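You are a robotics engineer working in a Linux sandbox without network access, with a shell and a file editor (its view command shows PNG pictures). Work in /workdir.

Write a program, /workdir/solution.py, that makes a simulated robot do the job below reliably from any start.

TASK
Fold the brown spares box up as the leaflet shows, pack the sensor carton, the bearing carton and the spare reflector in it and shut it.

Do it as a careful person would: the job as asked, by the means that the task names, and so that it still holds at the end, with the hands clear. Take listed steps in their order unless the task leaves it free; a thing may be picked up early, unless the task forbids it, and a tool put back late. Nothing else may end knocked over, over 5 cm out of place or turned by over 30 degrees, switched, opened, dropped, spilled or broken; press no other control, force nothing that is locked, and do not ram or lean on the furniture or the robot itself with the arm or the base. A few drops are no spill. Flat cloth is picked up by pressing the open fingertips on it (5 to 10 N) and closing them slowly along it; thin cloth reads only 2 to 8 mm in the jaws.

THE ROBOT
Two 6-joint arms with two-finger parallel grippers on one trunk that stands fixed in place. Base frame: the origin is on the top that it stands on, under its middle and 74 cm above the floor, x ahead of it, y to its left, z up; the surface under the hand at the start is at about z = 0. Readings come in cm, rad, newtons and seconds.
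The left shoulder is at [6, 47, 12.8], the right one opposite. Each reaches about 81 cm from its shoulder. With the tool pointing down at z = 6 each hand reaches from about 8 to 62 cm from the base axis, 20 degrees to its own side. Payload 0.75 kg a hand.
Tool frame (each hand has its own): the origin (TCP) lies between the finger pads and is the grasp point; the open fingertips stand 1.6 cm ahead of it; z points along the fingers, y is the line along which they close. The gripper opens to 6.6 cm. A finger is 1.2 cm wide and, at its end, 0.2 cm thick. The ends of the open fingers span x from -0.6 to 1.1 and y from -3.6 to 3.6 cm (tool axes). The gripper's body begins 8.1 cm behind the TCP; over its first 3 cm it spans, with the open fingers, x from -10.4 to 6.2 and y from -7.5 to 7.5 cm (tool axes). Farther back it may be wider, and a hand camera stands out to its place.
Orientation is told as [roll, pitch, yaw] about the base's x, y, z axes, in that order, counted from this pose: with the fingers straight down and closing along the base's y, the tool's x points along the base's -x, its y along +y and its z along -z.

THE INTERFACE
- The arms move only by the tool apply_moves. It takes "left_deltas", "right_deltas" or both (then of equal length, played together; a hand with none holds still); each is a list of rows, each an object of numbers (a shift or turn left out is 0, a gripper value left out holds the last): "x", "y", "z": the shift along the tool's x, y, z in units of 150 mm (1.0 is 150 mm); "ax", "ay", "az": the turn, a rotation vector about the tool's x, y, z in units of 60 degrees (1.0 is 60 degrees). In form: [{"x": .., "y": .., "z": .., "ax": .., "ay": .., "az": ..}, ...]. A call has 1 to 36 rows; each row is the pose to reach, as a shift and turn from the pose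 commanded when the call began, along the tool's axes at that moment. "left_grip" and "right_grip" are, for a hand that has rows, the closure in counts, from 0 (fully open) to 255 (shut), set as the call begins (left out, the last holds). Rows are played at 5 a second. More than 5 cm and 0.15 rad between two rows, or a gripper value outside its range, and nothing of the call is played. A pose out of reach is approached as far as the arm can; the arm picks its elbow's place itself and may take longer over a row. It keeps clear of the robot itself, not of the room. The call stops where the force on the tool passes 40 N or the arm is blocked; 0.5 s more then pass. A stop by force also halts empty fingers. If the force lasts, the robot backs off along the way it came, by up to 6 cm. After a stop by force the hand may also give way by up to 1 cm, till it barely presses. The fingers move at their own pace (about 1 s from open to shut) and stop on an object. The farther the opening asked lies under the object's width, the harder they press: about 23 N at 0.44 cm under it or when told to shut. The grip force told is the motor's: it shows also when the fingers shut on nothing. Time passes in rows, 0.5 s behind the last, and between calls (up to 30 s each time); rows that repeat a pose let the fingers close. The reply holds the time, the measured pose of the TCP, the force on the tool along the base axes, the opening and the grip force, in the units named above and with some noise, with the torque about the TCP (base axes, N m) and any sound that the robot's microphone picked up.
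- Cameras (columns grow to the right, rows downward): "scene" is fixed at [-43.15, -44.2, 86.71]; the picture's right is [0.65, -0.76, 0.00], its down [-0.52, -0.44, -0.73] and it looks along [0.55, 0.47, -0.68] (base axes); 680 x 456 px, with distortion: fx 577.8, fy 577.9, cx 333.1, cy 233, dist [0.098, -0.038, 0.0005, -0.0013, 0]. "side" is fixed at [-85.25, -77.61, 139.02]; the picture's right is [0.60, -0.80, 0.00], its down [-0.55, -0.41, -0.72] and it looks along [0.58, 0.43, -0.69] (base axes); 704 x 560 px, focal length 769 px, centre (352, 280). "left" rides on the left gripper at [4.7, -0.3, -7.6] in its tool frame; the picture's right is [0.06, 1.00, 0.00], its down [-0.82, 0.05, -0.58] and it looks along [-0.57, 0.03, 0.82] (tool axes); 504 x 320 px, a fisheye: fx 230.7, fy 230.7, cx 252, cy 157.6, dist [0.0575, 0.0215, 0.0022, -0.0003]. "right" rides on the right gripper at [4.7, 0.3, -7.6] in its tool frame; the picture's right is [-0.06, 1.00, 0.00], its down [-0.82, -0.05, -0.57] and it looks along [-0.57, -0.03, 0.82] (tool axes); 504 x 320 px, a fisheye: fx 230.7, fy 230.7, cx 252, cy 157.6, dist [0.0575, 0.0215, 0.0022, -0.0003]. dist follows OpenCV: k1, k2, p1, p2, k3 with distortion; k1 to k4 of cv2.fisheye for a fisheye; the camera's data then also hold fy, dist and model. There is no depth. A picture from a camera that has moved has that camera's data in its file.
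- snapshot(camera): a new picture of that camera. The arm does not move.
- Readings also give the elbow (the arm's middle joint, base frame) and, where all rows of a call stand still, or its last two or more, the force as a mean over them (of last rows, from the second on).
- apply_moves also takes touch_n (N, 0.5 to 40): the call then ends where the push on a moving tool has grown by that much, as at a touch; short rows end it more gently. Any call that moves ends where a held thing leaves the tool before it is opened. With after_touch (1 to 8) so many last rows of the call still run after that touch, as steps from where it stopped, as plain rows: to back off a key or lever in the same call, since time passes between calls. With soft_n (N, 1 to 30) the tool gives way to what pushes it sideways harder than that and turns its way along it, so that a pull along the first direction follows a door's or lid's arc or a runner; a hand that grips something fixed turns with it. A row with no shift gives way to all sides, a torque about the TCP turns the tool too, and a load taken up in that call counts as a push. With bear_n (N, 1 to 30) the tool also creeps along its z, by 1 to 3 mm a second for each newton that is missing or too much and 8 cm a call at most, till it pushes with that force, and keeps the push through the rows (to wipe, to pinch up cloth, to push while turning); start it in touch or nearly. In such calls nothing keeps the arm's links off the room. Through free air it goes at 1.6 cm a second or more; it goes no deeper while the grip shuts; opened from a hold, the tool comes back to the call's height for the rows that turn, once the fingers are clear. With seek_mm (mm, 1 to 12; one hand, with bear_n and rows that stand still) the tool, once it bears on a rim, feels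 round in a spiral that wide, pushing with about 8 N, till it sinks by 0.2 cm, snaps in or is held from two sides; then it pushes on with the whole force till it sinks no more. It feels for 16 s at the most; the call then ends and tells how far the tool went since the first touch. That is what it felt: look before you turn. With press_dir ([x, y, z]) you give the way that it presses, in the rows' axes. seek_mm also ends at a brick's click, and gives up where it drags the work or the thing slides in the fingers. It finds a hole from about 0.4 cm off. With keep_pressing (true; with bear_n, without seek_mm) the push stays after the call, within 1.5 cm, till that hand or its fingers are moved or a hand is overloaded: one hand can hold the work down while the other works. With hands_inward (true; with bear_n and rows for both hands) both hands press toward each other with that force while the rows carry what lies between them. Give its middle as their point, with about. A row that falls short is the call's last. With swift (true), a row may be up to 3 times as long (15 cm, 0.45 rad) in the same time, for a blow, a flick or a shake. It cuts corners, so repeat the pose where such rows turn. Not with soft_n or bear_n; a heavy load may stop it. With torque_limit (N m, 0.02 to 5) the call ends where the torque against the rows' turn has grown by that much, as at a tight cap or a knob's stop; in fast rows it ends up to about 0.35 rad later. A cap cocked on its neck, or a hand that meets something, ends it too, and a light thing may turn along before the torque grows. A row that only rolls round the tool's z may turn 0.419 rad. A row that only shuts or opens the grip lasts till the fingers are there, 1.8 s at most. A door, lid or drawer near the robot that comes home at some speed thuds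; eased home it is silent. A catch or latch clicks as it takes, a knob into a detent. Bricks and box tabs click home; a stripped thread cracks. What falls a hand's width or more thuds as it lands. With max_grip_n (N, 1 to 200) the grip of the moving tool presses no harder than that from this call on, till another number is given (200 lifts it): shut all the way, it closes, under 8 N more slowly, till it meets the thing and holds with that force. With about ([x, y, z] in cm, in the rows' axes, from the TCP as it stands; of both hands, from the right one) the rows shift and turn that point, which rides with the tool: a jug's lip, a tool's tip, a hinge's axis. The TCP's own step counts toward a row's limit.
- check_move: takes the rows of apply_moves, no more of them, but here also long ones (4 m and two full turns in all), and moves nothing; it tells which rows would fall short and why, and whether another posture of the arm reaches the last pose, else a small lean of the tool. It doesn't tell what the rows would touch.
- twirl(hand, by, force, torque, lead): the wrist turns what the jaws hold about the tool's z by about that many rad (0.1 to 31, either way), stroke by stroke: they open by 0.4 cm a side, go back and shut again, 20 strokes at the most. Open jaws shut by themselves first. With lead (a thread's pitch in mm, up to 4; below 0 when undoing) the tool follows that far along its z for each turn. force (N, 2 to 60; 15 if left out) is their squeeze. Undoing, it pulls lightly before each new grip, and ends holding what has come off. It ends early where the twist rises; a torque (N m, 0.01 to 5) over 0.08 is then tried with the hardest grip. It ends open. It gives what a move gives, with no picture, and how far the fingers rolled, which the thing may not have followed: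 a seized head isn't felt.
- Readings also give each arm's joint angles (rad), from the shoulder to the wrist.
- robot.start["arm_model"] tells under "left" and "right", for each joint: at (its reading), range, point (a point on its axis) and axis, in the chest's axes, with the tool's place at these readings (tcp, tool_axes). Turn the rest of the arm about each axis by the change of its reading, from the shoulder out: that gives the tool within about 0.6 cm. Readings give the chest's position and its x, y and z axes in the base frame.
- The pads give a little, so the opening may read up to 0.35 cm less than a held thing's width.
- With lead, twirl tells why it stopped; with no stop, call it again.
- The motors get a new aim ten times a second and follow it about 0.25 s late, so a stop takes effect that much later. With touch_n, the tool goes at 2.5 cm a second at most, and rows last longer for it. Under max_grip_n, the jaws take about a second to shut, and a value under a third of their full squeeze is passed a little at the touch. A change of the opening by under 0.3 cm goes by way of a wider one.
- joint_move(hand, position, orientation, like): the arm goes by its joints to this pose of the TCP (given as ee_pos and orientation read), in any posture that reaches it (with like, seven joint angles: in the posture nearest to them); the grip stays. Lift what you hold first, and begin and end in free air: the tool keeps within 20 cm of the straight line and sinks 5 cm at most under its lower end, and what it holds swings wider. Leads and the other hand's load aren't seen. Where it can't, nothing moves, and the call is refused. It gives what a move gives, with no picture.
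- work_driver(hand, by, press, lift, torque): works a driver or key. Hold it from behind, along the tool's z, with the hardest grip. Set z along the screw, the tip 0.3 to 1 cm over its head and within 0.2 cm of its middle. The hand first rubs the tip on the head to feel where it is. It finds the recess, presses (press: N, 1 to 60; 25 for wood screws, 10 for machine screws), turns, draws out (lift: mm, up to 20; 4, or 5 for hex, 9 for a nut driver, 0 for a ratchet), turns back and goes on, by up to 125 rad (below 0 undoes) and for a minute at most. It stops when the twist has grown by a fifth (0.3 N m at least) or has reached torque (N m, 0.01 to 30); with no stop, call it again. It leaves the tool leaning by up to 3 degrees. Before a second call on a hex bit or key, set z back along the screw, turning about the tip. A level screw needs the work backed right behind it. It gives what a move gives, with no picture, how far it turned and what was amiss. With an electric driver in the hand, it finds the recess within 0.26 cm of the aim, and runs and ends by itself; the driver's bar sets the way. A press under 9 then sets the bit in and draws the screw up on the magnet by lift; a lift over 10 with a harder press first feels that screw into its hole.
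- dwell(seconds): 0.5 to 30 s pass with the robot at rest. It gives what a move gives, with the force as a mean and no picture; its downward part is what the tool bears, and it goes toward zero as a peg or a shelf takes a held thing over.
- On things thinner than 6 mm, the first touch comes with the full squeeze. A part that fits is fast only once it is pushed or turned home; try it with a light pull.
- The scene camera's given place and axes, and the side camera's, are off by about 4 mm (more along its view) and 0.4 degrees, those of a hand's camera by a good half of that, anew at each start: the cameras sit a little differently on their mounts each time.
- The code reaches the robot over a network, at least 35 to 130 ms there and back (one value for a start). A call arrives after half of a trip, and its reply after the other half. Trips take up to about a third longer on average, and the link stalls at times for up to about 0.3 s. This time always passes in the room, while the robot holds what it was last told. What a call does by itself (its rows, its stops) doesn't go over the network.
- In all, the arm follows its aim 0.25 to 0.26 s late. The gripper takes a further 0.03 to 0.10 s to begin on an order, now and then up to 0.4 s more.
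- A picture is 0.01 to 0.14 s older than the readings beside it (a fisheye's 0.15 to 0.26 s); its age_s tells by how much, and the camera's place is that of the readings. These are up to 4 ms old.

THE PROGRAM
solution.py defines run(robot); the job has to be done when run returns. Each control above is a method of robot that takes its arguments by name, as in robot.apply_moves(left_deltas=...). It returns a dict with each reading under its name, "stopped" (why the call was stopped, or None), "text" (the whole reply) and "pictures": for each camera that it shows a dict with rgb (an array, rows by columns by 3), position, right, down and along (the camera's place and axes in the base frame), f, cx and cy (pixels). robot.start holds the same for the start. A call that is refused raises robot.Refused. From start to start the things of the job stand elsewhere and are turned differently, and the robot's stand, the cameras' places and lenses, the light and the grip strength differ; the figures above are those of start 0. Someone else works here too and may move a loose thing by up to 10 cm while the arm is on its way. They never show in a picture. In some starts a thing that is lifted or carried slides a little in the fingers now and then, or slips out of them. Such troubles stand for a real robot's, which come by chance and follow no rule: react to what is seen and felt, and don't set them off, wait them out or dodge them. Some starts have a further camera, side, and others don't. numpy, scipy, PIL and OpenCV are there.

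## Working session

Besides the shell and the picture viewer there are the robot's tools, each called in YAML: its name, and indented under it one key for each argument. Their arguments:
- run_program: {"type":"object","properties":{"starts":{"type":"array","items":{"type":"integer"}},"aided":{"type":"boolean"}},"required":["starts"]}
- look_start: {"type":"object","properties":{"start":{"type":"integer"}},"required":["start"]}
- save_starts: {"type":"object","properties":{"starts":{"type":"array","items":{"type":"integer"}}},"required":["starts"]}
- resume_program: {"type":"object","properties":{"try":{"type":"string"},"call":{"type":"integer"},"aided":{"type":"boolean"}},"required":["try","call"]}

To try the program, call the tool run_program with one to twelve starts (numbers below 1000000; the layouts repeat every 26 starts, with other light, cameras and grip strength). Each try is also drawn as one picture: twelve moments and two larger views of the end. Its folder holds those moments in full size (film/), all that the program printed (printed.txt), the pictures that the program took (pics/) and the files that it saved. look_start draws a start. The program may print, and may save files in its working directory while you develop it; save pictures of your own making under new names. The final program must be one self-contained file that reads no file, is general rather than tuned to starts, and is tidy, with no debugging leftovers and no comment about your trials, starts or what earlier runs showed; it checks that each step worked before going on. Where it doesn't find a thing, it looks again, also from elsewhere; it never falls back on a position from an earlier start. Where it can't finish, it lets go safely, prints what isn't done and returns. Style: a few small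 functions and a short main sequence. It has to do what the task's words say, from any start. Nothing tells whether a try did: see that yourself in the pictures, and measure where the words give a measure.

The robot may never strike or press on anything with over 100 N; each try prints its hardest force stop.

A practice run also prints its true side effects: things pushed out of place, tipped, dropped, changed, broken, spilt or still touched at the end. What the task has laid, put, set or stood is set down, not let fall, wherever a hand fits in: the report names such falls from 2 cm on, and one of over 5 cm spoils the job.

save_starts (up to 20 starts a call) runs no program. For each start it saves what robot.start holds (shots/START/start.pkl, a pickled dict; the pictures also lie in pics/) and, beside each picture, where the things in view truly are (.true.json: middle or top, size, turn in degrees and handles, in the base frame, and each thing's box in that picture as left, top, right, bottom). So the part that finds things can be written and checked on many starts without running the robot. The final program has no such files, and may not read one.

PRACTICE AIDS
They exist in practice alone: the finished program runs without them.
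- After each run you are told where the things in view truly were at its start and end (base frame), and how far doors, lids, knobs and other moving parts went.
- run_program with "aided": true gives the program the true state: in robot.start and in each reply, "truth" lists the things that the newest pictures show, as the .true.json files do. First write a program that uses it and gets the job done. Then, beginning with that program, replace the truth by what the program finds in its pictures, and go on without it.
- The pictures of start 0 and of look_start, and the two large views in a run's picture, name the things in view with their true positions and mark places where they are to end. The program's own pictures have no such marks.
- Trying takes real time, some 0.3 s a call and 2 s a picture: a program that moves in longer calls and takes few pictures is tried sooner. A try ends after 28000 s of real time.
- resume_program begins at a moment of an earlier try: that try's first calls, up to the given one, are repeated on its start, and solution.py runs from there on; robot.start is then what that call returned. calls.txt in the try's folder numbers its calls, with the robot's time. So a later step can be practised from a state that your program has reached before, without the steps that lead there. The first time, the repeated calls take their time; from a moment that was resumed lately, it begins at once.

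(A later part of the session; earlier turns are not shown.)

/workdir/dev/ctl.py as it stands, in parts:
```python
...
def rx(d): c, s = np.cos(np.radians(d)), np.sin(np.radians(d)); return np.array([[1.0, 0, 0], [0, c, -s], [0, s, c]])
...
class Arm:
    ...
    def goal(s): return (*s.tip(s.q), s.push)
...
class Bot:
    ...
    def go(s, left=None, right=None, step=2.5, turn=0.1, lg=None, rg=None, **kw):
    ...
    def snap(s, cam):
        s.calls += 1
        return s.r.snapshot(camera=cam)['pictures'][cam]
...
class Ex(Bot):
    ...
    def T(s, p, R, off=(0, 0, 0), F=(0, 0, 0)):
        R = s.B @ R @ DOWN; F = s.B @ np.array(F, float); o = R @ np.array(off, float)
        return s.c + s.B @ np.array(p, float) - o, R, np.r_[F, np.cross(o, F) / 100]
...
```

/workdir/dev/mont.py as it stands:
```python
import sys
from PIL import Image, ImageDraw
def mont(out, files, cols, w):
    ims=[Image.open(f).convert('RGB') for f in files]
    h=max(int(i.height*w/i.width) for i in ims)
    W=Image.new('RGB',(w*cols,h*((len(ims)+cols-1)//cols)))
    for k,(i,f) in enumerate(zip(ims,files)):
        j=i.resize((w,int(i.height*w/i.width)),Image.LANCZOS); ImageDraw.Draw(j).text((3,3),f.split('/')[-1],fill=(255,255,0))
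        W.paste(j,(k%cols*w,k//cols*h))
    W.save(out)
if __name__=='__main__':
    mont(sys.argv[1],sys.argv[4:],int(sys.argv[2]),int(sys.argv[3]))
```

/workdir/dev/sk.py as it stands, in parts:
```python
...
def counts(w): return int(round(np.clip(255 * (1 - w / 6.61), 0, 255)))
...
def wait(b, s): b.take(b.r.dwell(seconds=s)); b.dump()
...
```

```bash
cd /workdir && cat dev/ctl.py && cat dev/sk.py && cat dev/mk.py && cat lg
```

```text
import numpy as np, cv2, time, pickle
from scipy.spatial.transform import Rotation as Rot
np.set_printoptions(precision=2, suppress=True, linewidth=200)
DOWN = np.diag([-1.0, 1.0, -1.0])
SHOULDER = {'left': np.array([6.0, 47.0, 12.8]), 'right': np.array([6.0, -47.0, 12.8])}
UPPER, BEND, FORE, HAND = np.hypot(6, 30), np.arctan2(6, 30), 30.0, 19.97
TIP = np.array([0.3, 0.0, 1.6])
SAG = np.array([0, 13.7, 6.4, 31, 21.7, 0]) / 1000
DRAG = np.array([4.5, 1.9, 0, 3.4, 2.0, 5.6]) / 1000
DRAG_LOADED = np.array([0, 7.1, 9.6, 7.4, 5.9, 0]) / 1000
PLAY = np.array([3, 0, 0, 6, 3, 2]) / 1000
def rx(d): c, s = np.cos(np.radians(d)), np.sin(np.radians(d)); return np.array([[1.0, 0, 0], [0, c, -s], [0, s, c]])
def ry(d): c, s = np.cos(np.radians(d)), np.sin(np.radians(d)); return np.array([[c, 0, s], [0, 1.0, 0], [-s, 0, c]])
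def rz(d): c, s = np.cos(np.radians(d)), np.sin(np.radians(d)); return np.array([[c, -s, 0], [s, c, 0], [0, 0, 1.0]])
def cosd(d): return np.cos(np.radians(d))
def sind(d): return np.sin(np.radians(d))
def links(q):
    d = np.degrees(q); A = rz(d[0]); F = A @ ry(d[1] + d[2]); G = F @ rz(d[3]); R = G @ ry(d[4]) @ rz(d[5])
    return UPPER * (A @ ry(d[1] + np.degrees(BEND)))[:, 2], FORE * F[:, 2], R, np.array([A[:, 2], A[:, 1], A[:, 1], F[:, 2], G[:, 1], R[:, 2]])
def fk(h, q):
    up, fore, R, _ = links(q)
    return SHOULDER[h] + up + fore + HAND * R[:, 2], R
def load(q):
    up, fore, R, axes = links(q)
    arm = np.outer([0, 1, 0, 0, 0, 0], up / 30) + np.outer([0, 1, 1, 0, 0, 0], fore / 31.5) + 0.214 * R[:, 2] - 0.03 * R[:, 0]
    return (np.cross(arm, [0, 0, -1.0]) * axes).sum(1)
STIFF = np.array([65, 180, 130, 65, 125, 10.0])
def jacobian(q):
    up, fore, R, axes = links(q); t = HAND * R[:, 2] + R @ TIP
    return np.c_[np.cross(axes, [up + fore + t, up + fore + t, fore + t, t, t, t]) / 100, axes]
def ik(h, p, R):
    w = p - HAND * R[:, 2] - SHOULDER[h]; r = np.hypot(w[0], w[1]); d = np.linalg.norm(w)
    e = np.arccos(np.clip((d * d - UPPER ** 2 - FORE ** 2) / (2 * UPPER * FORE), -1, 1))
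    q0 = np.arctan2(w[1], w[0]); q1 = np.arctan2(r, w[2]) - np.arctan2(FORE * np.sin(e), UPPER + FORE * np.cos(e)) - BEND; q2 = e + BEND
    M = (rz(np.degrees(q0)) @ ry(np.degrees(q1 + q2))).T @ R
    return np.array([q0, q1, q2, np.arctan2(M[1, 2], M[0, 2]), np.arccos(np.clip(M[2, 2], -1, 1)), np.arctan2(M[2, 1], -M[2, 0])])
QLO = np.array([-3, -1.78, 0.3, -3, 0.1, -3]); QHI = np.array([3, 1.2, 3.05, 3, 2.17, 3])
class Halt(Exception): pass
def run(robot):
    try: main(robot)
    except Halt: pass
class Arm:
    def __init__(s, name, rep):
        s.name = name; s.off = np.zeros(6); s.way = np.zeros(6); s.bias = np.zeros(6); s.push = np.zeros(6); s.read(rep)
        s.cmd = (s.told[0] + [0.05, 0, 0.55], DOWN); s.q = s.joints()
    def read(s, rep):
        s.told = np.array(rep[s.name + '_ee_pos'], float), Rot.from_euler('xyz', rep[s.name + '_orientation']).as_matrix() @ DOWN
        s.force = np.array(rep[s.name + '_force']); s.opening = rep[s.name + '_opening']
    def joints(s): return ik(s.name, *s.told) + s.off - PLAY * s.way
    def tip(s, q=None):
        p, R = fk(s.name, s.joints() if q is None else q); return p + R @ TIP, R
    def goal(s): return (*s.tip(s.q), s.push)
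    def aim(s, p, R, push=np.zeros(6)):
        s.push = push
        q = ik(s.name, p - R @ TIP, R)
        if (q < QLO).any() or (q > QHI).any(): LOG('LIMIT', s.name, p, q); raise Halt
        s.way = np.clip(s.way + (q - s.q) / 0.004, -1, 1); s.q = q; t = load(q)
        return fk(s.name, q - s.off + s.bias + jacobian(q) @ push / STIFF - SAG * t + s.way * (PLAY + DRAG + DRAG_LOADED * np.abs(t)))
    def rows(s, poses):
        p0, Q = s.cmd; out = []
        for pose in poses:
            s.cmd = p, R = s.aim(*pose)
            d = np.r_[Q.T @ (p - p0) / 15, Rot.from_matrix(Q.T @ R).as_rotvec() / np.radians(60)]
            out.append(dict(zip(('x', 'y', 'z', 'ax', 'ay', 'az'), map(float, d))))
        return out
class Bot:
    def __init__(s, robot):
        s.r = robot; s.last = robot.start; s.arm = {h: Arm(h, s.last) for h in SHOULDER}; s.L, s.R = s.arm['left'], s.arm['right']; s.calls = 0
    def take(s, rep):
        s.last = rep; s.calls += 1
        for a in s.arm.values(): a.read(rep)
    def go(s, left=None, right=None, step=2.5, turn=0.1, lg=None, rg=None, **kw):
        W = {h: [(*x, np.zeros(6))[:3] for x in w] for h, w in (('left', left), ('right', right)) if w}
        for h, g in (('left', lg), ('right', rg)):
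            if g is not None: kw[h + '_grip'] = g; W.setdefault(h, [s.arm[h].goal()])
        at = {h: s.arm[h].goal() for h in W}; P = {h: [] for h in W}
        for i in range(max(map(len, W.values()))):
            to = {h: W[h][min(i, len(W[h]) - 1)] for h in W}
            d = {h: (np.array(to[h][0]) - at[h][0], Rot.from_matrix(at[h][1].T @ to[h][1]).as_rotvec()) for h in W}
            n = max(1, int(np.ceil(max(max(np.linalg.norm(v) / step, np.linalg.norm(a) / turn, np.linalg.norm(to[h][2] - at[h][2]) / 3) for h, (v, a) in d.items()))))
            for h, (v, a) in d.items(): P[h] += [(at[h][0] + v * k / n, at[h][1] @ Rot.from_rotvec(a * k / n).as_matrix(), at[h][2] + (to[h][2] - at[h][2]) * k / n) for k in range(1, n + 1)]
            at = {h: P[h][-1] for h in W}
        for i in range(0, max(map(len, P.values())), 36):
            s.take(s.r.apply_moves(**{h + '_deltas': s.arm[h].rows(P[h][i:i + 36]) for h in P}, **kw))
            odd = [l for l in s.last['text'].split('\n') if not l.startswith(('time_s', 'left_', 'right_', 'chest', 'left joints', 'right joints', 'stops so'))]
            if odd: LOG('  !!', [o[:200] for o in odd])
            if s.last['stopped'] or 'short' in s.last['text']:
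                for h in P: a = s.arm[h]; a.q = a.joints(); a.way[:] = 0; a.cmd = a.aim(*a.tip())
                s.dump(); raise Halt
            s.dump()
        return True
    def dump(s): pickle.dump((s.calls, {h: a.__dict__ for h, a in s.arm.items()}), _dat); _dat.flush()
    def snap(s, cam):
        s.calls += 1
        return s.r.snapshot(camera=cam)['pictures'][cam]
_log = open('log.txt', 'w'); _dat = open('dat.pkl', 'wb')
def LOG(*a): print(*a, file=_log, flush=True)
SH = {'left side': 'S+', 'right side': 'S-', 'left front ear': 'FE+', 'right front ear': 'FE-', 'left back ear': 'BE+', 'right back ear': 'BE-', 'front wall': 'FW', 'wall top': 'WT', 'inner wall': 'IW', 'back wall': 'BW', 'lid': 'LID', 'left lid wing': 'W+', 'right lid wing': 'W-', 'lid flap': 'FL'}
def state(rep):
    T = {t['name']: t for t in rep.get('truth', [])}; b = T.get('brown spares box')
    s = '' if b is None else f"box {b['centre']} {(b['yaw'] + 360) % 360 - 180:.0f} t{b['tilt']} "
    return s + ' '.join(f"{v}={T['brown spares box ' + k]['now']:.0f}" for k, v in SH.items() if 'brown spares box ' + k in T and abs(T['brown spares box ' + k]['now']) > 0.5)
def boxpose(rep):
    b = [t for t in rep['truth'] if t['name'] == 'brown spares box'][0]
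    return np.array([b['centre'][0], b['centre'][1], 0]), rz(b['yaw'] + 180)
class Ex(Bot):
    def __init__(s, robot):
        Bot.__init__(s, robot)
        s.R.off = np.array([-9.9, -3.2+6, -3.2+4, 9.7, 11.3, -36.6]) / 1000; s.L.off = np.array([19.2, -13.5+6, -1.8+4, -74, -14.8, 6.9]) / 1000
        for a in s.arm.values(): a.q = a.joints()
        if RESUME:
            s.calls, d = pickle.loads(RESUME)
            for h in d: s.arm[h].__dict__.update(d[h])
        s.see()
    def see(s): s.c, s.B = boxpose(s.last)
    def T(s, p, R, off=(0, 0, 0), F=(0, 0, 0)):
        R = s.B @ R @ DOWN; F = s.B @ np.array(F, float); o = R @ np.array(off, float)
        return s.c + s.B @ np.array(p, float) - o, R, np.r_[F, np.cross(o, F) / 100]
    def at(s, h, off=(0, 0, 0)):
        p, R = s.arm[h].tip(); return s.B.T @ (p + R @ off - s.c)
    def log(s, h, tag='', off=(0, 0, 0)):
        a = s.arm[h]; p, R = a.tip(); g, Q, _ = a.goal()
        LOG(s.calls, tag, h[0], s.B.T @ (p + R @ off - s.c), 'e', s.B.T @ (p - g), 'F', np.round(s.B.T @ a.force).astype(int), state(s.last))
X, Y, Z = np.eye(3)
def ang(b, n):
    if n == 'TOP': return ang(b, 'WT') + ang(b, 'IW')
    return ([t['now'] for t in b.last['truth'] if SH.get(t['name'][17:]) == n] + [np.nan])[0]
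def drag(b, to, yaw):
    T = b.T; b.see()
    b.go(right=[T([0, -4, 8], rz(90)), T([0, -4, 1.3], rz(90))], rg=255)
    b.go(right=[T([0, -4, .3], rz(90), F=(0, 0, -4))], step=.4)
    d = np.r_[to, 0] - b.c; b.c, b.B = np.r_[to, 0.], rz(yaw); d = b.B.T @ d / np.linalg.norm(d)
    b.go(right=[T([0, -4, .3], rz(90), F=d * 2 + (0, 0, -6))], step=.7, turn=.03)
    b.go(right=[T([0, -4, 5], rz(90))]); b.see()
RL = rx(-30) @ rz(-90)
def counts(w): return int(round(np.clip(255 * (1 - w / 6.61), 0, 255)))
class Pivot:
    def __init__(s, b, az, flip): s.b, s.az, s.flip = b, az, flip
    def off(s, w): return np.array([0, s.flip * w / 2, 0])
    def pose(s, c, t, w, N=0, az=None): return s.b.T(c, rz(s.az if az is None else az) @ ry(t) @ rz(90 * s.flip), s.off(w), -N * Z)
    def B(s): return s.b.at('right', s.off(s.b.R.opening))
    def A(s): return s.b.at('right', -s.off(s.b.R.opening))
def wait(b, s): b.take(b.r.dwell(seconds=s)); b.dump()
def flap(b, hinge, az, flip, L, name, top=48, N=12, back=1., high=7, see=None, enough=60, first=14):
    see = see or b.see; see(); P = Pivot(b, az, flip); n = rz(az)[:, 0]; c = np.r_[hinge, 0] - back * n; W = w = min(6.6, L + back + 1); a = c + w * n
    b.go(right=[P.pose(a + high * Z, 7, -w), P.pose(a + Z, 7, -w)], rg=counts(w), max_grip_n=9); w = b.R.opening
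    b.go(right=[P.pose(a, 7, -w, 3)], step=.4); z = P.A()[2]; c[2] = z + .3
    b.go(right=[P.pose(c + .3 * Z, 0, w), P.pose(c, 0, w), P.pose(c, 0, w, N)], step=.3); t = 0; c = P.B()
    for k in (1, .7):
        t += np.degrees((P.A()[2] - z) / w) * k; b.go(right=[P.pose(c, t, w, N)], turn=.02)
    for k in range(6):
        r = ang(b, name); w = L * cosd(r) + back * .6; G = 9 if r < 20 else 14 if r < 33 else 20
        if r > 33: w = .8
        b.go(right=[P.pose(c, t, x, N) for x in np.linspace(W, w, int((W - w) / 1.2) + 3)] + [P.pose(c, t, w, N)] * 4, rg=255, max_grip_n=G); w = b.R.opening; o = [f'G{G} {w:.2f}/{ang(b, name):.0f} F{b.R.force[2]:.0f}']
        a = t - first if r < 3 else -top if w < 1.6 else -42
        b.go(right=[P.pose(c, t, w, N)] * 2 + [P.pose(c, x, w, N) for x in np.linspace(t, a, 8)[1:]], turn=.06); o.append(f'{b.R.opening:.2f}/{ang(b, name):.0f} F{b.R.force[2]:.0f}')
        wait(b, 8 if w > 1.6 else 25); w = b.R.opening; o.append(f'{w:.2f}/{ang(b, name):.0f}')
        if w < 1.6: b.go(right=[P.pose(c, x, w, 8) for x in np.linspace(a, 0, 6)]); a = 0
        b.go(right=[P.pose(c, a, x, 6) for x in np.linspace(w, W, int((W - w) / 1.2) + 2)], rg=counts(W))
        b.go(right=[P.pose(c, x, W, 6) for x in np.linspace(a, t, 4)[1:]] + [P.pose(c, t, W, N)])
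        LOG(b.calls, name, *o, '| rest', state(b.last))
        if ang(b, name) > enough: break
    b.go(right=[P.pose(c, 0, W), P.pose(c + 7 * Z - n, 0, W)])
    return z
def ear(b, sx, sy, name, over=150, N=5, r=3.5, z=2.6, turn=.06):
    b.see(); H = np.array([8.65 * sx, 7.8 * sy, z]); a0 = -90 if sx * sy > 0 else 90
    def pose(a, N=0, up=0, out=0): return b.T(H + r * np.array([-sx * sind(a), sy * cosd(a), 0]) + up * Z + out * sx * X, rz(a0 + sx * sy * a), F=-N * Z)
    b.go(right=[b.T([0, 0, 10], rz(a0 / 9 + 10))] * (a0 < 0) + [pose(0, 0, 5, .6), pose(0, 0, 0, .5)], rg=counts(3.5), max_grip_n=200)
    b.go(right=[pose(0, 0, 0, .4)] * 4 + [pose(0, 0, 0, .1), pose(0, N, 0, .1)], rg=255)
    b.go(right=[pose(x, N, 0, .1) for x in np.linspace(0, over, 16)[1:]], turn=turn)
    wait(b, 8); b.log('right', 'held')
    b.go(right=[pose(x, N, 0, .1) for x in np.linspace(over, 88, 5)[1:]])
    b.go(right=[pose(88, 0, 0, .1)] * 3 + [pose(88, 0, 6, .3)], rg=counts(3)); b.log('right', 'rest')
    b.go(right=[b.T([0, -3, 10], rz(90))])
def hold(b, h, p, R, N=12):
    T = b.T; p = np.r_[p, .4]
    b.go(**{h: [T(p + 9 * Z, R), T(p + Z, R)], h[0] + 'g': 255}, max_grip_n=200)
    b.go(**{h: [T(p, R, F=-2 * Z), T(p, R, F=-N * Z)]}, step=.4)
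def tip_about(b, grip, R, hinge, A, N):
    H = np.array([0, hinge, .15])
    return [b.T(H + rx(a) @ (grip - H), rx(a) @ R, F=-N * min(1, .3 + abs(a) / 15) * Z) for a in A]
def carry(b, to, yaw, s=1):
    b.see(); T = b.T; g = np.array([8.9 * s, 0, 2.8]); R = ry(6 * s) @ rz(90)
    b.go(right=[T(g + 6 * Z, R), T(g, R)], rg=counts(3.5), max_grip_n=200); b.go(right=[T(g, R)] * 5, rg=255)
    b.c, b.B = np.r_[to, 0.], rz(yaw); b.go(right=[T(g, R)], step=1, turn=.05)
    b.go(right=[T(g, R)] * 3 + [T(g + 6 * Z, R)], rg=counts(3.5)); b.see(); b.log('right', 'carried')
import sys,pickle
res=None
if len(sys.argv)>2:
    f=open(f'/workdir/runs/{sys.argv[2]}/dat.pkl','rb')
    while True:
        try: d=pickle.load(f)
        except EOFError: break
        if d[0]<=int(sys.argv[3]): res=pickle.dumps((int(sys.argv[3]),)+tuple(d[1:]))
open('/workdir/solution.py','w').write(f'RESUME={res!r}\n'+''.join(open(f'/workdir/dev/{n}.py').read() for n in ['ctl']+sys.argv[1].split(',')))
#!/bin/bash
D=${1:-$(ls -d /workdir/runs/* | tail -1)}; head -c ${2:-5000} $D/log.txt | cut -c1-220
```

```bash
cd /workdir && cat dev/e15.py dev/e16.py dev/e17.py dev/e18.py; cat dev/dry.py
```

```text
def front(b):
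    b.see(); T = b.T; u = lambda a: np.array([0, cosd(a), sind(a)]); H = np.array([0, 8.15, .15]); K = np.array([0, 7.6, 5.0]); hp = [0, -12.2, .4]; RH = rx(25) @ rz(90)
    def P(p, t, w, F=(0, 0, 0)): return T(p, rx(-t), [0, -w / 2, 0], F)
    def log(tag): b.log('left', f'{tag} {b.L.opening}', [0, -b.L.opening / 2, 0])
    hold(b, 'right', hp[:2], RH)
    b.go(left=[P([0, 24, 16], 25, 0)], lg=255); b.snap('left'); b.go(left=[P([0, 19.3, 4], 28, 0), P([0, 19, .6], 28, 0)])
    for A in ((5, 15, 25), (35, 45, 55), (65, 75, 85)):
        b.go(left=[P(H + (9.8 - a / 85) * u(a), 28, 0, 2 * u(a + 90) - 2 * cosd(a) * u(a)) for a in A], step=.8); log(A[-1])
    p0 = b.R.tip()[0]; c0 = b.c; b.c = b.c + [-2, 5, 0]
    b.go(left=[P(H + 8.8 * u(85), 18, 0, -2 * Y)], right=[T(hp, RH, F=(0, 2, -7))], step=.8); log('moved'); b.snap('left'); b.see(); LOG(b.c - c0, b.R.tip()[0] - p0)
    b.go(left=[P(H + 8.8 * u(86), 12, w, -2 * Y) for w in (0, 1.5, 3, 4.5, 6, 6)], lg=counts(6)); log('open')
    for A in ((100, 115, 130), (145, 160, 175)):
        b.go(left=[P(K + 3.5 * u(a), 6, 6, 5 * u(a + 90) - Y) for a in A], step=.5); log(A[-1])
    for A in ((190, 205), (218, 230), (240, 250)):
        W = [.9 - 3.3 * cosd(a) for a in A]
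        b.go(left=[P(K + 3.3 * u(a), 3, w, -5 * Z) for a, w in zip(A, W)], step=.4, lg=counts(W[-1])); log(A[-1])
    b.snap('left')
    b.go(left=[P([0, 8.3 - w, 1.5], 2, w, -3 * Z) for w in (1.6, 1.2, 1.1, 1.1)], lg=255); log('shut'); wait(b, 3); log('shut')
    b.go(left=[T([0, 7.8, 1.7], rx(-2))] * 3 + [T([0, 7.8, 9], rx(-10))], lg=counts(4)); log('rest'); b.snap('left')
def main(robot):
    b = Ex(robot); T = b.T
    hold(b, 'left', [-6.5, 16.5], rx(-30), 10)
    for sx, sy, name in ((1, 1, 'FE+'), (1, -1, 'BE+'), (-1, -1, 'BE-')): ear(b, sx, sy, name, N=1, turn=.1)
    b.go(left=[T([-6.5, 18, 6], rx(-30))]); hold(b, 'left', [7, 16.5], rx(-30), 10); ear(b, -1, 1, 'FE-', N=1, turn=.1)
    b.go(left=[T([7, 18, 6], rx(-30)), T([0, 35, 20], rx(-20))]); drag(b, [17, -18], 6)
    b.go(right=[T([0, 8, 20], rz(90))], rg=0); b.snap('right'); b.go(right=[T([0, 12, 9], rz(0))])
    flap(b, [0, 13.3], 90, -1, 5.05, 'TOP', enough=12, back=.9)
    front(b); b.snap('scene')
def front(b):
    b.see(); T = b.T; u = lambda a: np.array([0, cosd(a), sind(a)]); H = np.array([0, 8.15, .15]); K = np.array([0, 7.6, 5.0]); hp = [0, -3.8, .4]; RH = rx(25) @ rz(90)
    def P(p, t, w, F=(0, 0, 0)): return T(p, rx(-t), [0, -w / 2, 0], F)
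    def log(tag): b.log('left', f'{tag} {b.L.opening}', [0, -b.L.opening / 2, 0])
    hold(b, 'right', hp[:2], RH)
    b.go(left=[P([0, 24, 16], 25, 0)], lg=255); b.snap('left'); b.go(left=[P([0, 19.3, 7], 28, 0), P([0, 17.5, 2.6], 28, 0)])
    for A in ((18, 28, 38, 48), (58, 68, 77, 85)):
        b.go(left=[P(H + 8.6 * u(a), 28, 0, 2 * u(a + 90) - 1 * cosd(a) * u(a)) for a in A], step=.8); log(A[-1])
    p0 = b.R.tip()[0]; c0 = b.c; b.c = b.c + [-2, 5, 0]
    b.go(left=[P(H + 8.8 * u(85), 22, 0, -2 * Y)], right=[T(hp, RH, F=(0, 4, -10))], step=.8); log('moved'); b.snap('left'); b.see(); LOG(b.c - c0, b.R.tip()[0] - p0)
    b.go(left=[P(H + 8.8 * u(86), 18, w, -2 * Y) for w in (0, 1.5, 3, 4.5, 6, 6)], lg=counts(6)); log('open')
    for A, t in (((100, 115, 130), 16), ((145, 160, 175), 13)):
        b.go(left=[P(K + 3.5 * u(a), t, 6, 5 * u(a + 90) - Y) for a in A], step=.5); log(A[-1])
    b.go(right=[T([0, -5, 9], RH), T([0, -15, 15], rx(10) @ rz(90))]); log('alone'); b.snap('right')
    for A in ((190, 205), (218, 230), (240, 250)):
        W = [.9 - 3.3 * cosd(a) for a in A]
        b.go(left=[P(K + 3.3 * u(a), 3, w, -5 * Z) for a, w in zip(A, W)], step=.4, lg=counts(W[-1])); log(A[-1])
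    b.snap('left')
    b.go(left=[P([0, 8.3 - w, 1.5], 2, w, -3 * Z) for w in (1.6, 1.2, 1.1, 1.1)], lg=255); log('shut'); wait(b, 3); log('shut')
    b.go(left=[T([0, 7.8, 1.7], rx(-2))] * 3 + [T([0, 7.8, 9], rx(-10))], lg=counts(4)); log('rest'); b.snap('left')
def main(robot):
    b = Ex(robot); T = b.T
    b.go(left=[T([7, 18, 6], rx(-30)), T([0, 45, 20], rx(-10))])
    g = np.array([-5.15, 7.8, 2.6])
    b.go(right=tip_about(b, g, np.eye(3), 8.15, np.linspace(0, -45, 10), 5)); b.log('right', b.R.opening); wait(b, 8); b.log('right', b.R.opening); b.snap('scene')
    b.go(right=tip_about(b, g, np.eye(3), 8.15, np.linspace(-40, 0, 9), 3))
    b.go(right=[T(g, rz(0))] * 3 + [T(g + 7 * Z, rz(0)), T([0, 0, 10], rz(90))], rg=counts(3)); b.log('right', 'rest')
    front(b); b.snap('scene')
def front(b):
    b.see(); T = b.T; u = lambda a: np.array([0, cosd(a), sind(a)]); H = np.array([0, 8.15, .15]); K = np.array([0, 7.6, 5.0]); hp = [0, -3.8, .4]; RH = rx(28) @ rz(90)
    def P(p, t, w, F=(0, 0, 0)): return T(p, rx(-t), [0, -w / 2, 0], F)
    def log(tag): b.log('left', f'{tag} {b.L.opening}', [0, -b.L.opening / 2, 0])
    hold(b, 'right', hp[:2], RH)
    b.go(left=[P([0, 24, 16], 25, 0)], lg=255); b.snap('left'); b.go(left=[P([0, 19.3, 7], 28, 0), P([0, 17.5, 2.6], 28, 0)])
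    for A in ((18, 28, 38, 48), (58, 68, 77, 85)):
        b.go(left=[P(H + 8.6 * u(a), 28, 0, 2 * u(a + 90) - 1 * cosd(a) * u(a)) for a in A], step=.8); log(A[-1])
    b.go(left=[P(H + 8.8 * u(88), 24, w, -2 * Y) for w in (0, 1.5, 3, 4.5, 6, 6)], lg=counts(6)); log('open')
    for A, t in (((100, 115, 130), 24), ((145, 160, 175), 20)):
        b.go(left=[P(K + 3.5 * u(a), t, 6, 5 * u(a + 90) - Y) for a in A], step=.5); log(A[-1])
    b.go(right=[T([0, -5, 9], RH), T([0, -15, 15], rx(10) @ rz(90))]); log('alone'); b.snap('right')
    b.go(left=[P(K + 3.5 * u(175), 6, 6, 5 * u(265) - Y)]); log('up')
    for A in ((190, 205), (218, 230), (240, 250)):
        W = [.9 - 3.3 * cosd(a) for a in A]
        b.go(left=[P(K + 3.3 * u(a), 3, w, -5 * Z) for a, w in zip(A, W)], step=.4, lg=counts(W[-1])); log(A[-1])
    b.snap('left')
    b.go(left=[P([0, 8.3 - w, 1.5], 2, w, -3 * Z) for w in (1.6, 1.2, 1.1, 1.1)], lg=255); log('shut'); wait(b, 3); log('shut')
    b.go(left=[T([0, 7.8, 1.7], rx(-2))] * 3 + [T([0, 7.8, 9], rx(-10))], lg=counts(4)); log('rest'); b.snap('left')
def main(robot):
    b = Ex(robot); T = b.T
    carry(b, [17, -13], 0); front(b); b.snap('scene')
def main(robot):
    b = Ex(robot); T = b.T
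    def P(p, t, w, F=(0, 0, 0)): return T(p, rx(-t), [0, -w / 2, 0], F)
    def log(tag): b.log('left', f'{tag} {b.L.opening}', [0, -b.L.opening / 2, 0])
    for y, z, w, N in ((4.0, 4.2, 4.4, 7), (4.4, 3.2, 4.0, 9), (5.0, 2.4, 3.4, 9), (5.8, 1.8, 2.6, 8), (6.6, 1.5, 1.8, 6)):
        b.go(left=[P([0, y, z], 4, w, -N * Z)], step=.3); b.go(left=[b.L.goal()] * 4, lg=counts(w)); log(z)
    b.go(left=[P([0, 7.3, 1.4], 2, 1, -4 * Z)] * 4, lg=255); log('shut')
    for k in range(3): wait(b, 4); log('shut')
    for t, N in ((-4, 6), (6, 6), (0, 10)): b.go(left=[P([0, 7.3, 1.4], t, 1, -N * Z)] * 3, turn=.03); log(t)
    b.snap('left')
    b.go(left=[T([0, 7.8, 1.7], rx(-2))] * 3, lg=counts(1.6)); log('rest'); b.snap('left')
"""kinematic dry run of solution.py: python dev/dry.py x y yaw"""
import sys, numpy as np, os
os.chdir('/tmp'); G = {}; exec(open('/workdir/solution.py').read(), G); globals().update({k: G[k] for k in ('Rot', 'DOWN', 'SH', 'fk', 'ik', 'TIP')})
bx, by, yaw = map(float, sys.argv[1:4])
def grid(x, y, z): return np.array([[a, b, c] for a in np.linspace(*x, 4) for b in np.linspace(*y, 7) for c in np.linspace(*z, 3)])
BODY = np.r_[grid((-2.5, 2.5), (-7.5, 7.5), (-11.5, -9.3)), grid((-12.5, -8), (-3, 3), (-16, -12)), grid((2, 6.2), (-2.2, 2.2), (-12, -8.5)), grid((-3, 3), (-3, 3), (-22, -12))]
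bots = []; init = G['Bot'].__init__
def patched(s, r): init(s, r); bots.append(s)
G['Bot'].__init__ = patched
class R:
    Refused = Exception; n = 0; op = {'left': 6.61, 'right': 6.61}
    def rep(s):
        d = dict(text='', stopped=None, truth=[dict(name='brown spares box', centre=[bx, by, .2], yaw=yaw - 180, tilt=0)] + [dict(name='brown spares box ' + k, now=float(os.environ.get('A', 20))) for k in SH])
        for h, p in (('left', [33.76, 46.98, 24.28]), ('right', [39.48, -46.89, 20.22])):
            Q = DOWN
            if bots: a = bots[0].arm[h]; p, Q = fk(h, a.q - a.off)
            d.update({h + '_ee_pos': p, h + '_orientation': Rot.from_matrix(Q @ DOWN).as_euler('xyz'), h + '_force': [0, 0, 0], h + '_opening': s.op[h]})
        return d
    def apply_moves(s, **k):
        s.n += 1
        for h in s.op:
            if h + '_grip' in k: s.op[h] = 6.61 * (1 - k[h + '_grip'] / 255) if k[h + '_grip'] < 255 else float(os.environ.get('W', 5))
        P = {h: a.goal()[0] + BODY @ a.goal()[1].T for h, a in bots[0].arm.items()}
        gap = np.linalg.norm(P['left'][:, None] - P['right'], axis=2).min(); w = []
        if gap < 3: w.append(f'gap {gap:.1f}')
        for h, a in bots[0].arm.items():
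            if P[h][:, 2].min() < 1.2: w.append(f'{h} low {P[h][:, 2].min():.1f}')
            if (P[h][:, 0] - P[h][:, 2] * .5).max() > 31 and a.goal()[0][1] < 20: w.append(f'{h} leaflet {(P[h][:, 0] - P[h][:, 2] * .5).max():.1f}')
            if np.hypot(*P[h][:, :2].T).min() < 5: w.append(f'{h} pole {np.hypot(*P[h][:, :2].T).min():.1f}')
            if a.q[4] < .3: w.append(f'{h} q4 {a.q[4]:.2f}')
        if w: print(s.n, *w)
        return s.rep()
    def dwell(s, **k): s.n += 1; return s.rep()
    def snapshot(s, camera): s.n += 1; return dict(pictures={camera: None})
r = R(); r.start = r.rep(); G['run'](r); print('calls', r.n, [l for l in open('/tmp/log.txt') if 'LIMIT' in l])
```

```bash
cd /workdir && ./lg runs/034_start0 && ./lg runs/035_start0 && ls runs/034_start0 runs/034_start0/pics
```

```text
109 carried r [ 8.91 -0.17  8.9 ] e [-0.19 -0.07  0.1 ] F [ 1 -1 -1] box [16.8, -12.9, 0.2] 0 t0 S+=79 S-=79 FE+=87 FE-=88 BE+=88 BE-=88 FW=22
115 48 0.0 l [ 0.25 13.88  7.03] e [ 0.25 -0.02  0.49] F [-1  8  3] box [16.9, -12.8, 0.1] 0 t0 S+=79 S-=79 FE+=87 FE-=88 BE+=88 BE-=88 FW=46 WT=9 IW=8
116 85 0.0 l [0.2  8.85 8.83] e [ 0.2  -0.05  0.11] F [0 4 0] box [16.9, -12.8, 0.1] 0 t0 S+=79 S-=79 FE+=87 FE-=88 BE+=88 BE-=88 FW=80 WT=8 IW=7
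117 open 6.03 l [-0.28  8.13  9.84] e [-0.27 -0.35  0.82] F [ 1 -2  4] box [16.9, -12.8, 0.1] 0 t0 S+=79 S-=79 FE+=88 FE-=88 BE+=88 BE-=88 FW=85 WT=7 IW=6
118 130 6.03 l [-0.16  4.8   7.97] e [-0.16 -0.55  0.23] F [1 3 4] box [16.9, -12.8, 0.1] 0 t0 S+=79 S-=79 FE+=98 FE-=98 BE+=88 BE-=88 FW=92 WT=34 IW=13
119 175 6.0 l [-0.14  3.96  5.21] e [-0.14 -0.16 -0.11] F [ 0  4 11] box [16.9, -12.8, 0.1] 0 t0 S+=79 S-=79 FE+=94 FE-=94 BE+=88 BE-=88 FW=91 WT=23 IW=69
120 alone 6.06 l [-0.14  3.95  4.74] e [-0.14 -0.13 -0.57] F [0 0 5] box [16.9, -12.9, 0.2] 0 t0 S+=80 S-=80 FE+=94 FE-=94 BE+=88 BE-=88 FW=91 WT=25 IW=75
122 up 6.03 l [-0.19  4.09  4.74] e [-0.19 -0.01 -0.55] F [0 2 3] box [16.9, -12.9, 0.2] 0 t0 S+=81 S-=81 FE+=89 FE-=89 BE+=88 BE-=88 FW=87 WT=28 IW=77
123 205 3.97 l [-0.18  4.75  3.89] e [-0.18  0.19  0.29] F [-1  4 14] box [16.9, -12.3, 0.2] 0 t0 S+=82 S-=82 FE+=92 FE-=92 BE+=88 BE-=88 FW=91 WT=24 IW=90
124 230 3.48 l [-0.23  5.17  3.51] e [-0.23 -0.08  1.  ] F [ 1  0 13] box [16.9, -12.4, 0.2] 0 t0 S+=83 S-=83 FE+=91 FE-=91 BE+=88 BE-=88 FW=90 WT=23 IW=100
125 250 2.84 l [-0.31  5.83  3.46] e [-0.3  -0.24  1.51] F [-1  0 12] box [16.9, -12.4, 0.2] 0 t0 S+=83 S-=83 FE+=89 FE-=89 BE+=88 BE-=88 FW=89 WT=23 IW=107
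127 shut 2.15 l [-0.25  6.32  3.37] e [-0.24 -0.35  1.82] F [-2  4 14] box [16.9, -12.5, 0.2] 0 t0 S+=85 S-=85 FE-=90 BE+=88 BE-=88 FW=89 WT=28 IW=113
128 shut 1.39 l [-0.16  6.79  3.28] e [-0.16 -0.26  1.76] F [-1  4 14] box [17.0, -12.8, 0.2] 0 t0 S+=87 S-=87 FE-=90 BE+=88 BE-=88 FW=90 WT=34 IW=124
129 rest 3.97 l [-0.18  5.89  9.19] e [-0.18  0.04 -0.16] F [ 1 -4  0] box [17.0, -13.2, 0.2] 0 t0 S+=80 S-=79 FE-=87 BE+=88 BE-=88 FW=52 WT=15 IW=72
124 4.2 4.49 l [-0.14  4.07  3.44] e [-0.13  0.11 -0.73] F [0 1 5] box [16.9, -12.4, 0.2] 0 t0 S+=82 S-=82 FE+=91 FE-=91 BE+=88 BE-=88 FW=90 WT=26 IW=92
126 3.2 4.0 l [-0.31  5.4   0.74] e [-0.31  1.01 -2.35] F [-1  0  0] box [16.8, -14.3, 0.2] 0 t0 S+=79 S-=79 FE+=88 FE-=88 BE+=88 BE-=88 FW=54 WT=14 IW=50
128 2.4 3.39 l [-0.45  6.03  0.11] e [-0.45  1.03 -2.2 ] F [ 0 -2  2] box [16.8, -14.3, 0.2] 0 t0 S+=79 S-=79 FE+=88 FE-=88 BE+=88 BE-=88 FW=53 WT=14 IW=50
130 1.8 2.61 l [-0.47  6.52  0.11] e [-0.47  0.73 -1.64] F [ 1 -4  0] box [16.8, -14.4, 0.2] 0 t0 S+=79 S-=79 FE+=88 FE-=88 BE+=88 BE-=88 FW=54 WT=14 IW=50
132 1.5 1.8 l [-0.33  7.28  0.14] e [-0.32  0.69 -1.34] F [ 0 -5  0] box [16.9, -13.5, 0.2] -1 t0 S+=79 S-=79 FE+=88 FE-=88 BE+=88 BE-=88 FW=63 WT=14 IW=47
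133 shut 0.58 l [-0.11  7.86  0.85] e [-0.11  0.35 -0.54] F [-2  4  3] box [17.3, -13.0, 0.2] 1 t0 S+=79 S-=79 FE+=88 FE-=88 BE+=88 BE-=88 FW=79 WT=4 IW=25
134 shut 0.58 l [-0.11  7.84  0.86] e [-0.11  0.33 -0.53] F [0 5 3] box [17.3, -13.0, 0.2] 1 t0 S+=79 S-=79 FE+=88 FE-=88 BE+=88 BE-=88 FW=79 WT=4 IW=25
135 shut 0.55 l [-0.11  7.85  0.86] e [-0.11  0.32 -0.53] F [-1  3  4] box [17.3, -13.0, 0.2] 1 t0 S+=79 S-=79 FE+=88 FE-=88 BE+=88 BE-=88 FW=79 WT=4 IW=24
136 shut 0.55 l [-0.1   7.83  0.86] e [-0.1   0.3  -0.53] F [0 2 5] box [17.3, -13.0, 0.2] 1 t0 S+=79 S-=79 FE+=88 FE-=88 BE+=88 BE-=88 FW=79 WT=4 IW=24
137 -4 0.55 l [0.01 7.76 0.85] e [ 0.01  0.23 -0.56] F [1 3 6] box [17.3, -13.0, 0.2] 1 t0 S+=79 S-=79 FE+=88 FE-=88 BE+=88 BE-=88 FW=85 WT=4 IW=24
138 6 0.52 l [-0.15  7.94  0.89] e [-0.15  0.4  -0.49] F [-1 -3  5] box [17.4, -13.1, 0.2] 2 t0 S+=79 S-=79 FE+=88 FE-=88 BE+=88 BE-=87 FW=75 WT=4 IW=23
139 0 0.52 l [0.04 7.85 0.89] e [ 0.04  0.31 -0.51] F [ 1  4 13] box [17.4, -13.0, 0.2] 2 t0 S+=79 S-=79 FE+=88 FE-=88 BE+=88 BE-=87 FW=81 WT=4 IW=23
141 rest 1.65 l [-0.25  6.97  1.64] e [-0.25 -0.01 -0.09] F [ 0 -4  0] box [16.9, -14.2, 0.6] 0 t3 S+=79 S-=79 FE-=88 BE+=88 BE-=87 FW=60 WT=13 IW=41 BW=2 LID=1
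runs/034_start0:
calls.txt
dat.pkl
film
film.png
log.txt
pics
printed.txt
solution.py

runs/034_start0/pics:
148_left.json
148_left.png
157_right.json
157_right.png
162_left.json
162_left.png
167_left.json
167_left.png
168_scene.json
168_scene.png
```

View /workdir/start0/pics/000_scene.png

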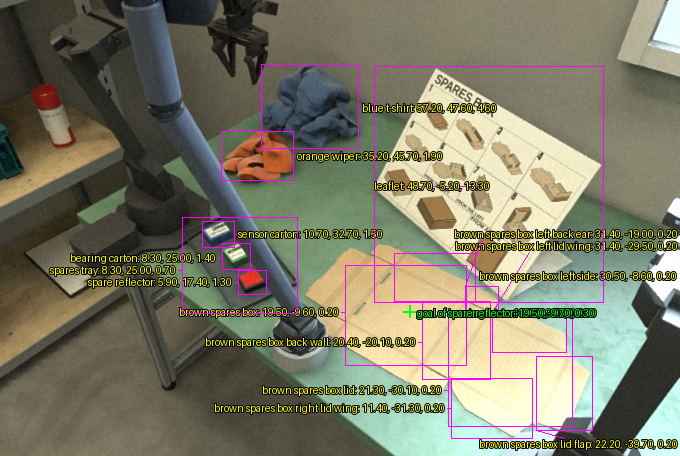

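View /workdir/pics/leaf.png

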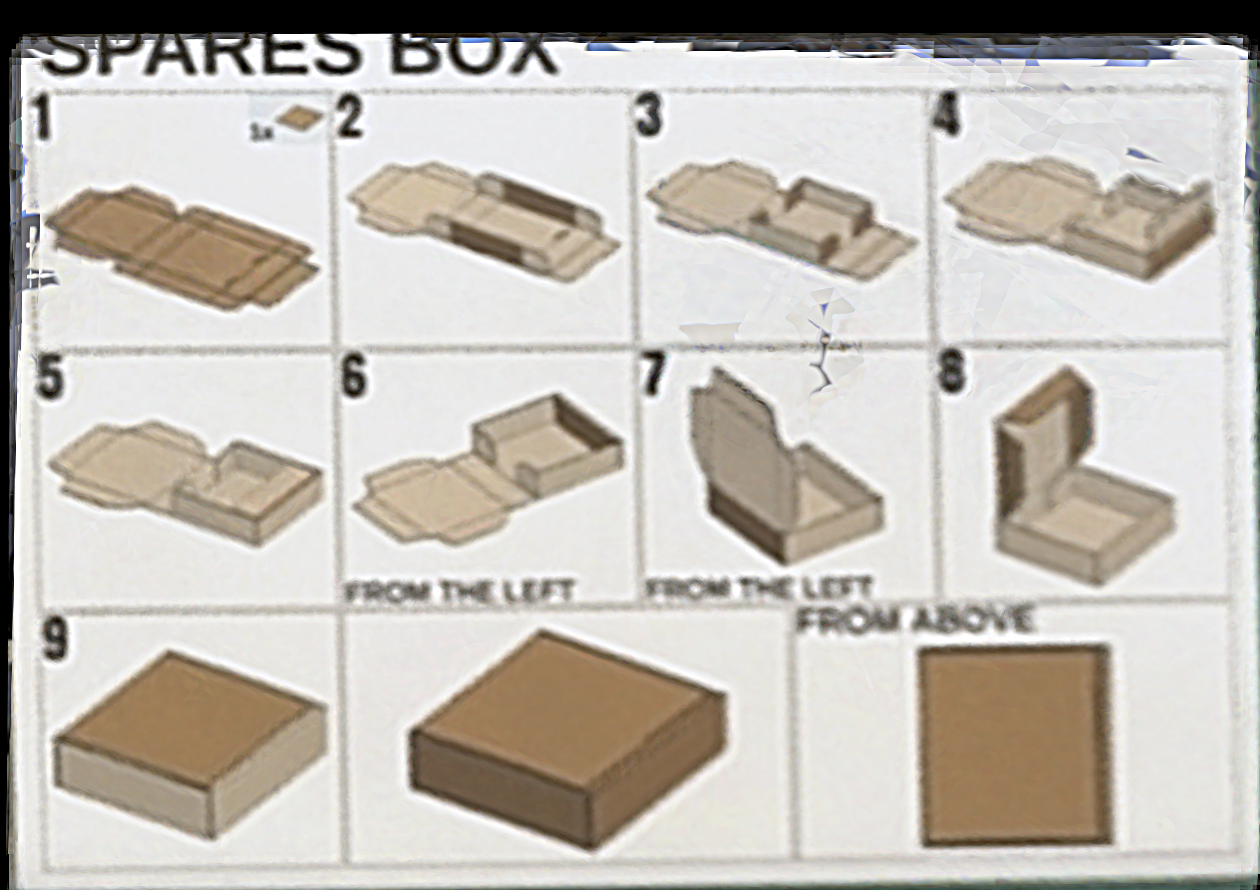

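```bash
cd /workdir && python dev/mont.py /tmp/m.png 2 700 runs/034_start0/pics/157_right.png runs/034_start0/pics/162_left.png runs/034_start0/pics/167_left.png runs/034_start0/pics/168_scene.png
```

```text
(no output)
```

View /tmp/m.png

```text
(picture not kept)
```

```bash
cd /workdir && cat > dev/e19.py <<'E'
def main(robot):
    b = Ex(robot); T = b.T
    def P(p, t, w, F=(0, 0, 0)): return T(p, rx(-t), [0, w / 2, 0], F)
    def log(tag): b.log('left', f'{tag} {b.L.opening} g{b.last["left_grasp_force"]}', [0, -b.L.opening / 2, 0])
    for k in range(3): wait(b, 4); log('shut')
    for w, z, N in ((1.7, 2.4, 14), (1.6, 1.6, 14)):
        b.go(left=[b.L.goal()] * 4, lg=counts(w)); log('open')
        b.go(left=[P([0, 8.3, z], 2, w, -N * Z)], step=.2); log('down')
        b.go(left=[P([0, 8.3, z], 2, 1, -6 * Z)] * 5, lg=255); log('shut'); wait(b, 4); log('shut')
    b.snap('left')
    b.go(left=[b.L.goal()] * 4, lg=counts(1.8)); log('test')
    b.go(left=[b.L.goal()] * 4, lg=counts(2.6)); log('test'); b.snap('left')
E
python dev/mk.py sk,e19 034_start0 128; grep -n "" runs/034_start0/calls.txt | sed -n '126,131p' | cut -c1-150
```

```text
126:126 447.8 s snapshot
127:127 449.6 s apply_moves
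128:128 453.2 s dwell
129:129 455.2 s apply_moves
130:130 455.2 s snapshot
131:131 455.3 s snapshot
```

resume_program:
  try: "034_start0"
  call: 128
  aided: true

```text
start 0: the program ran to its end; ended at 492 s after 15 calls; force stops 0; side effects: spares box front is still touched; spares box roll is still touched; spares box inner is still touched; picture: runs/036_start0/film.png
truly, at the start (base frame, cm): brown spares box middle [19.5, -9.6, 0.2], turned -175.0 degrees; sensor carton middle [10.7, 32.7, 1.5], turned -14.0 degrees; brown spares box inside top [19.5, -9.7, 0.3], turned -175.0 degrees; bearing carton middle [8.3, 25.0, 1.4], turned -14.0 degrees; spare reflector middle [5.9, 17.4, 1.3], turned -21.0 degrees; orange wiper middle [35.2, 45.7, 1.9], its own corners [[25.3, 43.6, 2.6], [26.5, 51.3, 0.1], [45.1, 55.6, 0.1], [32.3, 41.2, 1.0]], 28% lying open; brown spares box lid flap middle [22.2, -39.7, 0.2], turned to 0.0 degrees (shut 90.0, open 0.0); brown spares box left lid wing middle [31.4, -29.5, 0.2], turned to 0.0 degrees (shut 90.0, open 0.0); blue t-shirt middle [57.2, 47.6, 4.6], its own corners (two of the hem, then the upper outer ends) [[47.3, 51.9, 0.2], [50.5, 50.0, 0.1], [47.5, 43.6, 3.1], [47.5, 45.1, 0.4]], the middle of its top edge [63.0, 45.4, 7.9], 13% lying open; brown spares box lid middle [21.3, -30.1, 0.2], turned to 0.0 degrees (shut 90.0, open 0.0); brown spares box left back ear middle [31.4, -19.0, 0.2], turned to 0.0 degrees (shut 90.0, open 0.0); brown spares box right lid wing middle [11.4, -31.3, 0.2], turned to 0.0 degrees (shut 90.0, open 0.0); brown spares box back wall middle [20.4, -20.1, 0.2], turned to -0.0 degrees (shut 90.0, open 0.0); spares tray middle [8.3, 25.0, 0.7], turned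 -17.0 degrees; brown spares box left side middle [30.5, -8.6, 0.2], turned to 0.0 degrees (shut 90.0, open 0.0); leaflet middle [48.7, -5.2, 13.3], turned -106.0 degrees
truly, at the end (base frame, cm): brown spares box middle [17.5, -10.9, 0.2], turned 180.0 degrees; sensor carton middle [10.7, 32.7, 1.5], turned -14.0 degrees; brown spares box inside top [17.5, -11.1, 0.3], turned 180.0 degrees; bearing carton middle [8.3, 25.0, 1.4], turned -14.0 degrees; spare reflector middle [5.9, 17.4, 1.3], turned -21.0 degrees; brown spares box inner wall middle [17.6, -4.3, 3.5], turned to 106.7 degrees (shut 90.0, open 0.0); brown spares box front wall middle [17.6, -2.7, 2.6], turned to 88.2 degrees (shut 90.0, open 0.0); brown spares box wall top middle [17.6, -2.9, 5.2], turned to 43.0 degrees (shut 90.0, open 0.0); brown spares box right front ear middle [11.7, -3.0, 2.7], turned to 89.4 degrees (shut 90.0, open 0.0); brown spares box right side middle [8.7, -10.9, 2.6], turned to 87.3 degrees (shut 90.0, open 0.0); brown spares box left side middle [26.3, -11.0, 2.6], turned to 87.3 degrees (shut 90.0, open 0.0); brown spares box right back ear middle [11.4, -18.8, 2.7], turned to 87.5 degrees (shut 90.0, open 0.0); brown spares box left back ear middle [23.5, -18.9, 2.7], turned to 87.6 degrees (shut 90.0, open 0.0); brown spares box lid middle [17.3, -31.6, 0.2], turned to 0.1 degrees (shut 90.0, open 0.0); brown spares box back wall middle [17.4, -21.5, 0.2], turned to -0.1 degrees (shut 90.0, open 0.0); brown spares box left lid wing middle [27.4, -32.0, 0.2], turned to 0.1 degrees (shut 90.0, open 0.0)
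truly, parts that move: brown spares box lid flap turns from 90 (shut) to 0 (open) degrees: 0 at the start, 0 to 0 on the way, 0 at the end; brown spares box left lid wing turns from 90 (shut) to 0 (open) degrees: 0 at the start, 0 to 0.1 on the way, 0.1 at the end; brown spares box lid turns from 90 (shut) to 0 (open) degrees: 0 at the start, -0.3 to 0.1 on the way, 0.1 at the end; brown spares box left back ear turns from 90 (shut) to 0 (open) degrees: 0 at the start, 0 to 87.8 on the way, 87.6 at the end; brown spares box right lid wing turns from 90 (shut) to 0 (open) degrees: 0 at the start, 0 to 0 on the way, 0 at the end; brown spares box back wall turns from 90 (shut) to 0 (open) degrees: -0 at the start, -1.2 to 0.1 on the way, -0.1 at the end; brown spares box left side turns from 90 (shut) to 0 (open) degrees: 0 at the start, 0 to 87.8 on the way, 87.3 at the end; brown spares box wall top turns from 90 (shut) to 0 (open) degrees: 27.8 at the start, 22.9 to 59.2 on the way, 43 at the end
```

```bash
cd /workdir && ./lg
```

```text
129 shut 1.25 g16.2 l [-0.33  6.82  3.17] e [-0.13 -0.21  1.65] F [-2  2 12] box [17.0, -12.8, 0.2] 0 t0 S+=87 S-=87 FE-=90 BE+=88 BE-=88 FW=90 WT=40 IW=124
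130 shut 1.13 g13.8 l [-0.36  6.92  3.09] e [-0.16 -0.16  1.57] F [-1  2 10] box [17.0, -12.8, 0.2] 0 t0 S+=87 S-=87 FE-=90 BE+=88 BE-=88 FW=90 WT=44 IW=124
131 shut 0.84 g22.8 l [-0.32  7.13  2.9 ] e [-0.12 -0.1   1.4 ] F [-1  5 10] box [17.0, -12.9, 0.3] 0 t1 S+=88 S-=88 FE-=90 BE+=88 BE-=88 FW=91 WT=56 IW=122 BW=-1
132 open 1.59 g1.8 l [-0.32  6.74  2.26] e [-0.12 -0.12  0.74] F [-1 -1  3] box [17.0, -12.6, 0.2] 0 t0 S+=87 S-=87 FE-=90 BE+=88 BE-=88 FW=90 WT=44 IW=121
133 down 1.57 g2.3 l [-0.36  7.28  1.41] e [-0.36  0.62 -1.02] F [-1  1  3] box [17.1, -11.9, 0.2] 0 t0 S+=87 S-=87 FE-=90 BE+=88 BE-=88 FW=90 WT=47 IW=121
134 shut 0.81 g23.0 l [-0.16  8.    1.1 ] e [-0.16  0.6  -1.32] F [-1 -4 -1] box [17.4, -12.0, 0.3] 0 t1 S+=88 S-=88 FE-=90 BE+=88 BE-=88 FW=91 WT=58 IW=122 BW=-1
135 shut 0.81 g22.5 l [-0.12  8.04  1.12] e [-0.12  0.64 -1.3 ] F [ 1 -3 -1] box [17.4, -12.0, 0.3] 0 t1 S+=88 S-=88 FE-=90 BE+=88 BE-=88 FW=91 WT=59 IW=121 BW=-1
136 open 1.91 g1.0 l [0.   7.48 1.17] e [ 0.01  0.63 -1.26] F [ 1 -4  0] box [17.5, -11.5, 0.2] 0 t0 S+=88 S-=88 FE-=90 BE+=88 BE-=88 FW=90 WT=49 IW=116
137 down 1.88 g14.6 l [0.07 7.52 0.15] e [ 0.08  0.96 -1.47] F [-1  9 16] box [17.5, -11.5, 0.2] 0 t0 S+=87 S-=87 FE-=90 BE+=88 BE-=88 FW=90 WT=49 IW=116
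138 shut 0.84 g21.5 l [0.01 8.1  0.18] e [ 0.02  0.72 -1.44] F [ 0 -4  0] box [17.5, -11.9, 0.2] -1 t0 S+=88 S-=88 FE-=90 BE+=88 BE-=88 FW=91 WT=58 IW=121
139 shut 0.84 g20.9 l [0.02 8.14 0.23] e [ 0.03  0.76 -1.39] F [ 1 -3 -1] box [17.5, -11.9, 0.3] -1 t0 S+=88 S-=88 FE-=90 BE+=88 BE-=88 FW=90 WT=59 IW=120
141 test 1.8 g1.9 l [-0.01  7.56  0.27] e [-0.    0.66 -1.35] F [ 2 -4 -1] box [17.5, -11.5, 0.2] 0 t0 S+=88 S-=88 FE-=90 BE+=88 BE-=88 FW=90 WT=52 IW=116
142 test 2.93 g1.6 l [-0.    7.08  0.35] e [ 0.01  0.74 -1.28] F [ 1 -3 -1] box [17.5, -10.9, 0.2] 0 t0 S+=87 S-=87 FE-=89 BE+=88 BE-=88 FW=88 WT=43 IW=107
```

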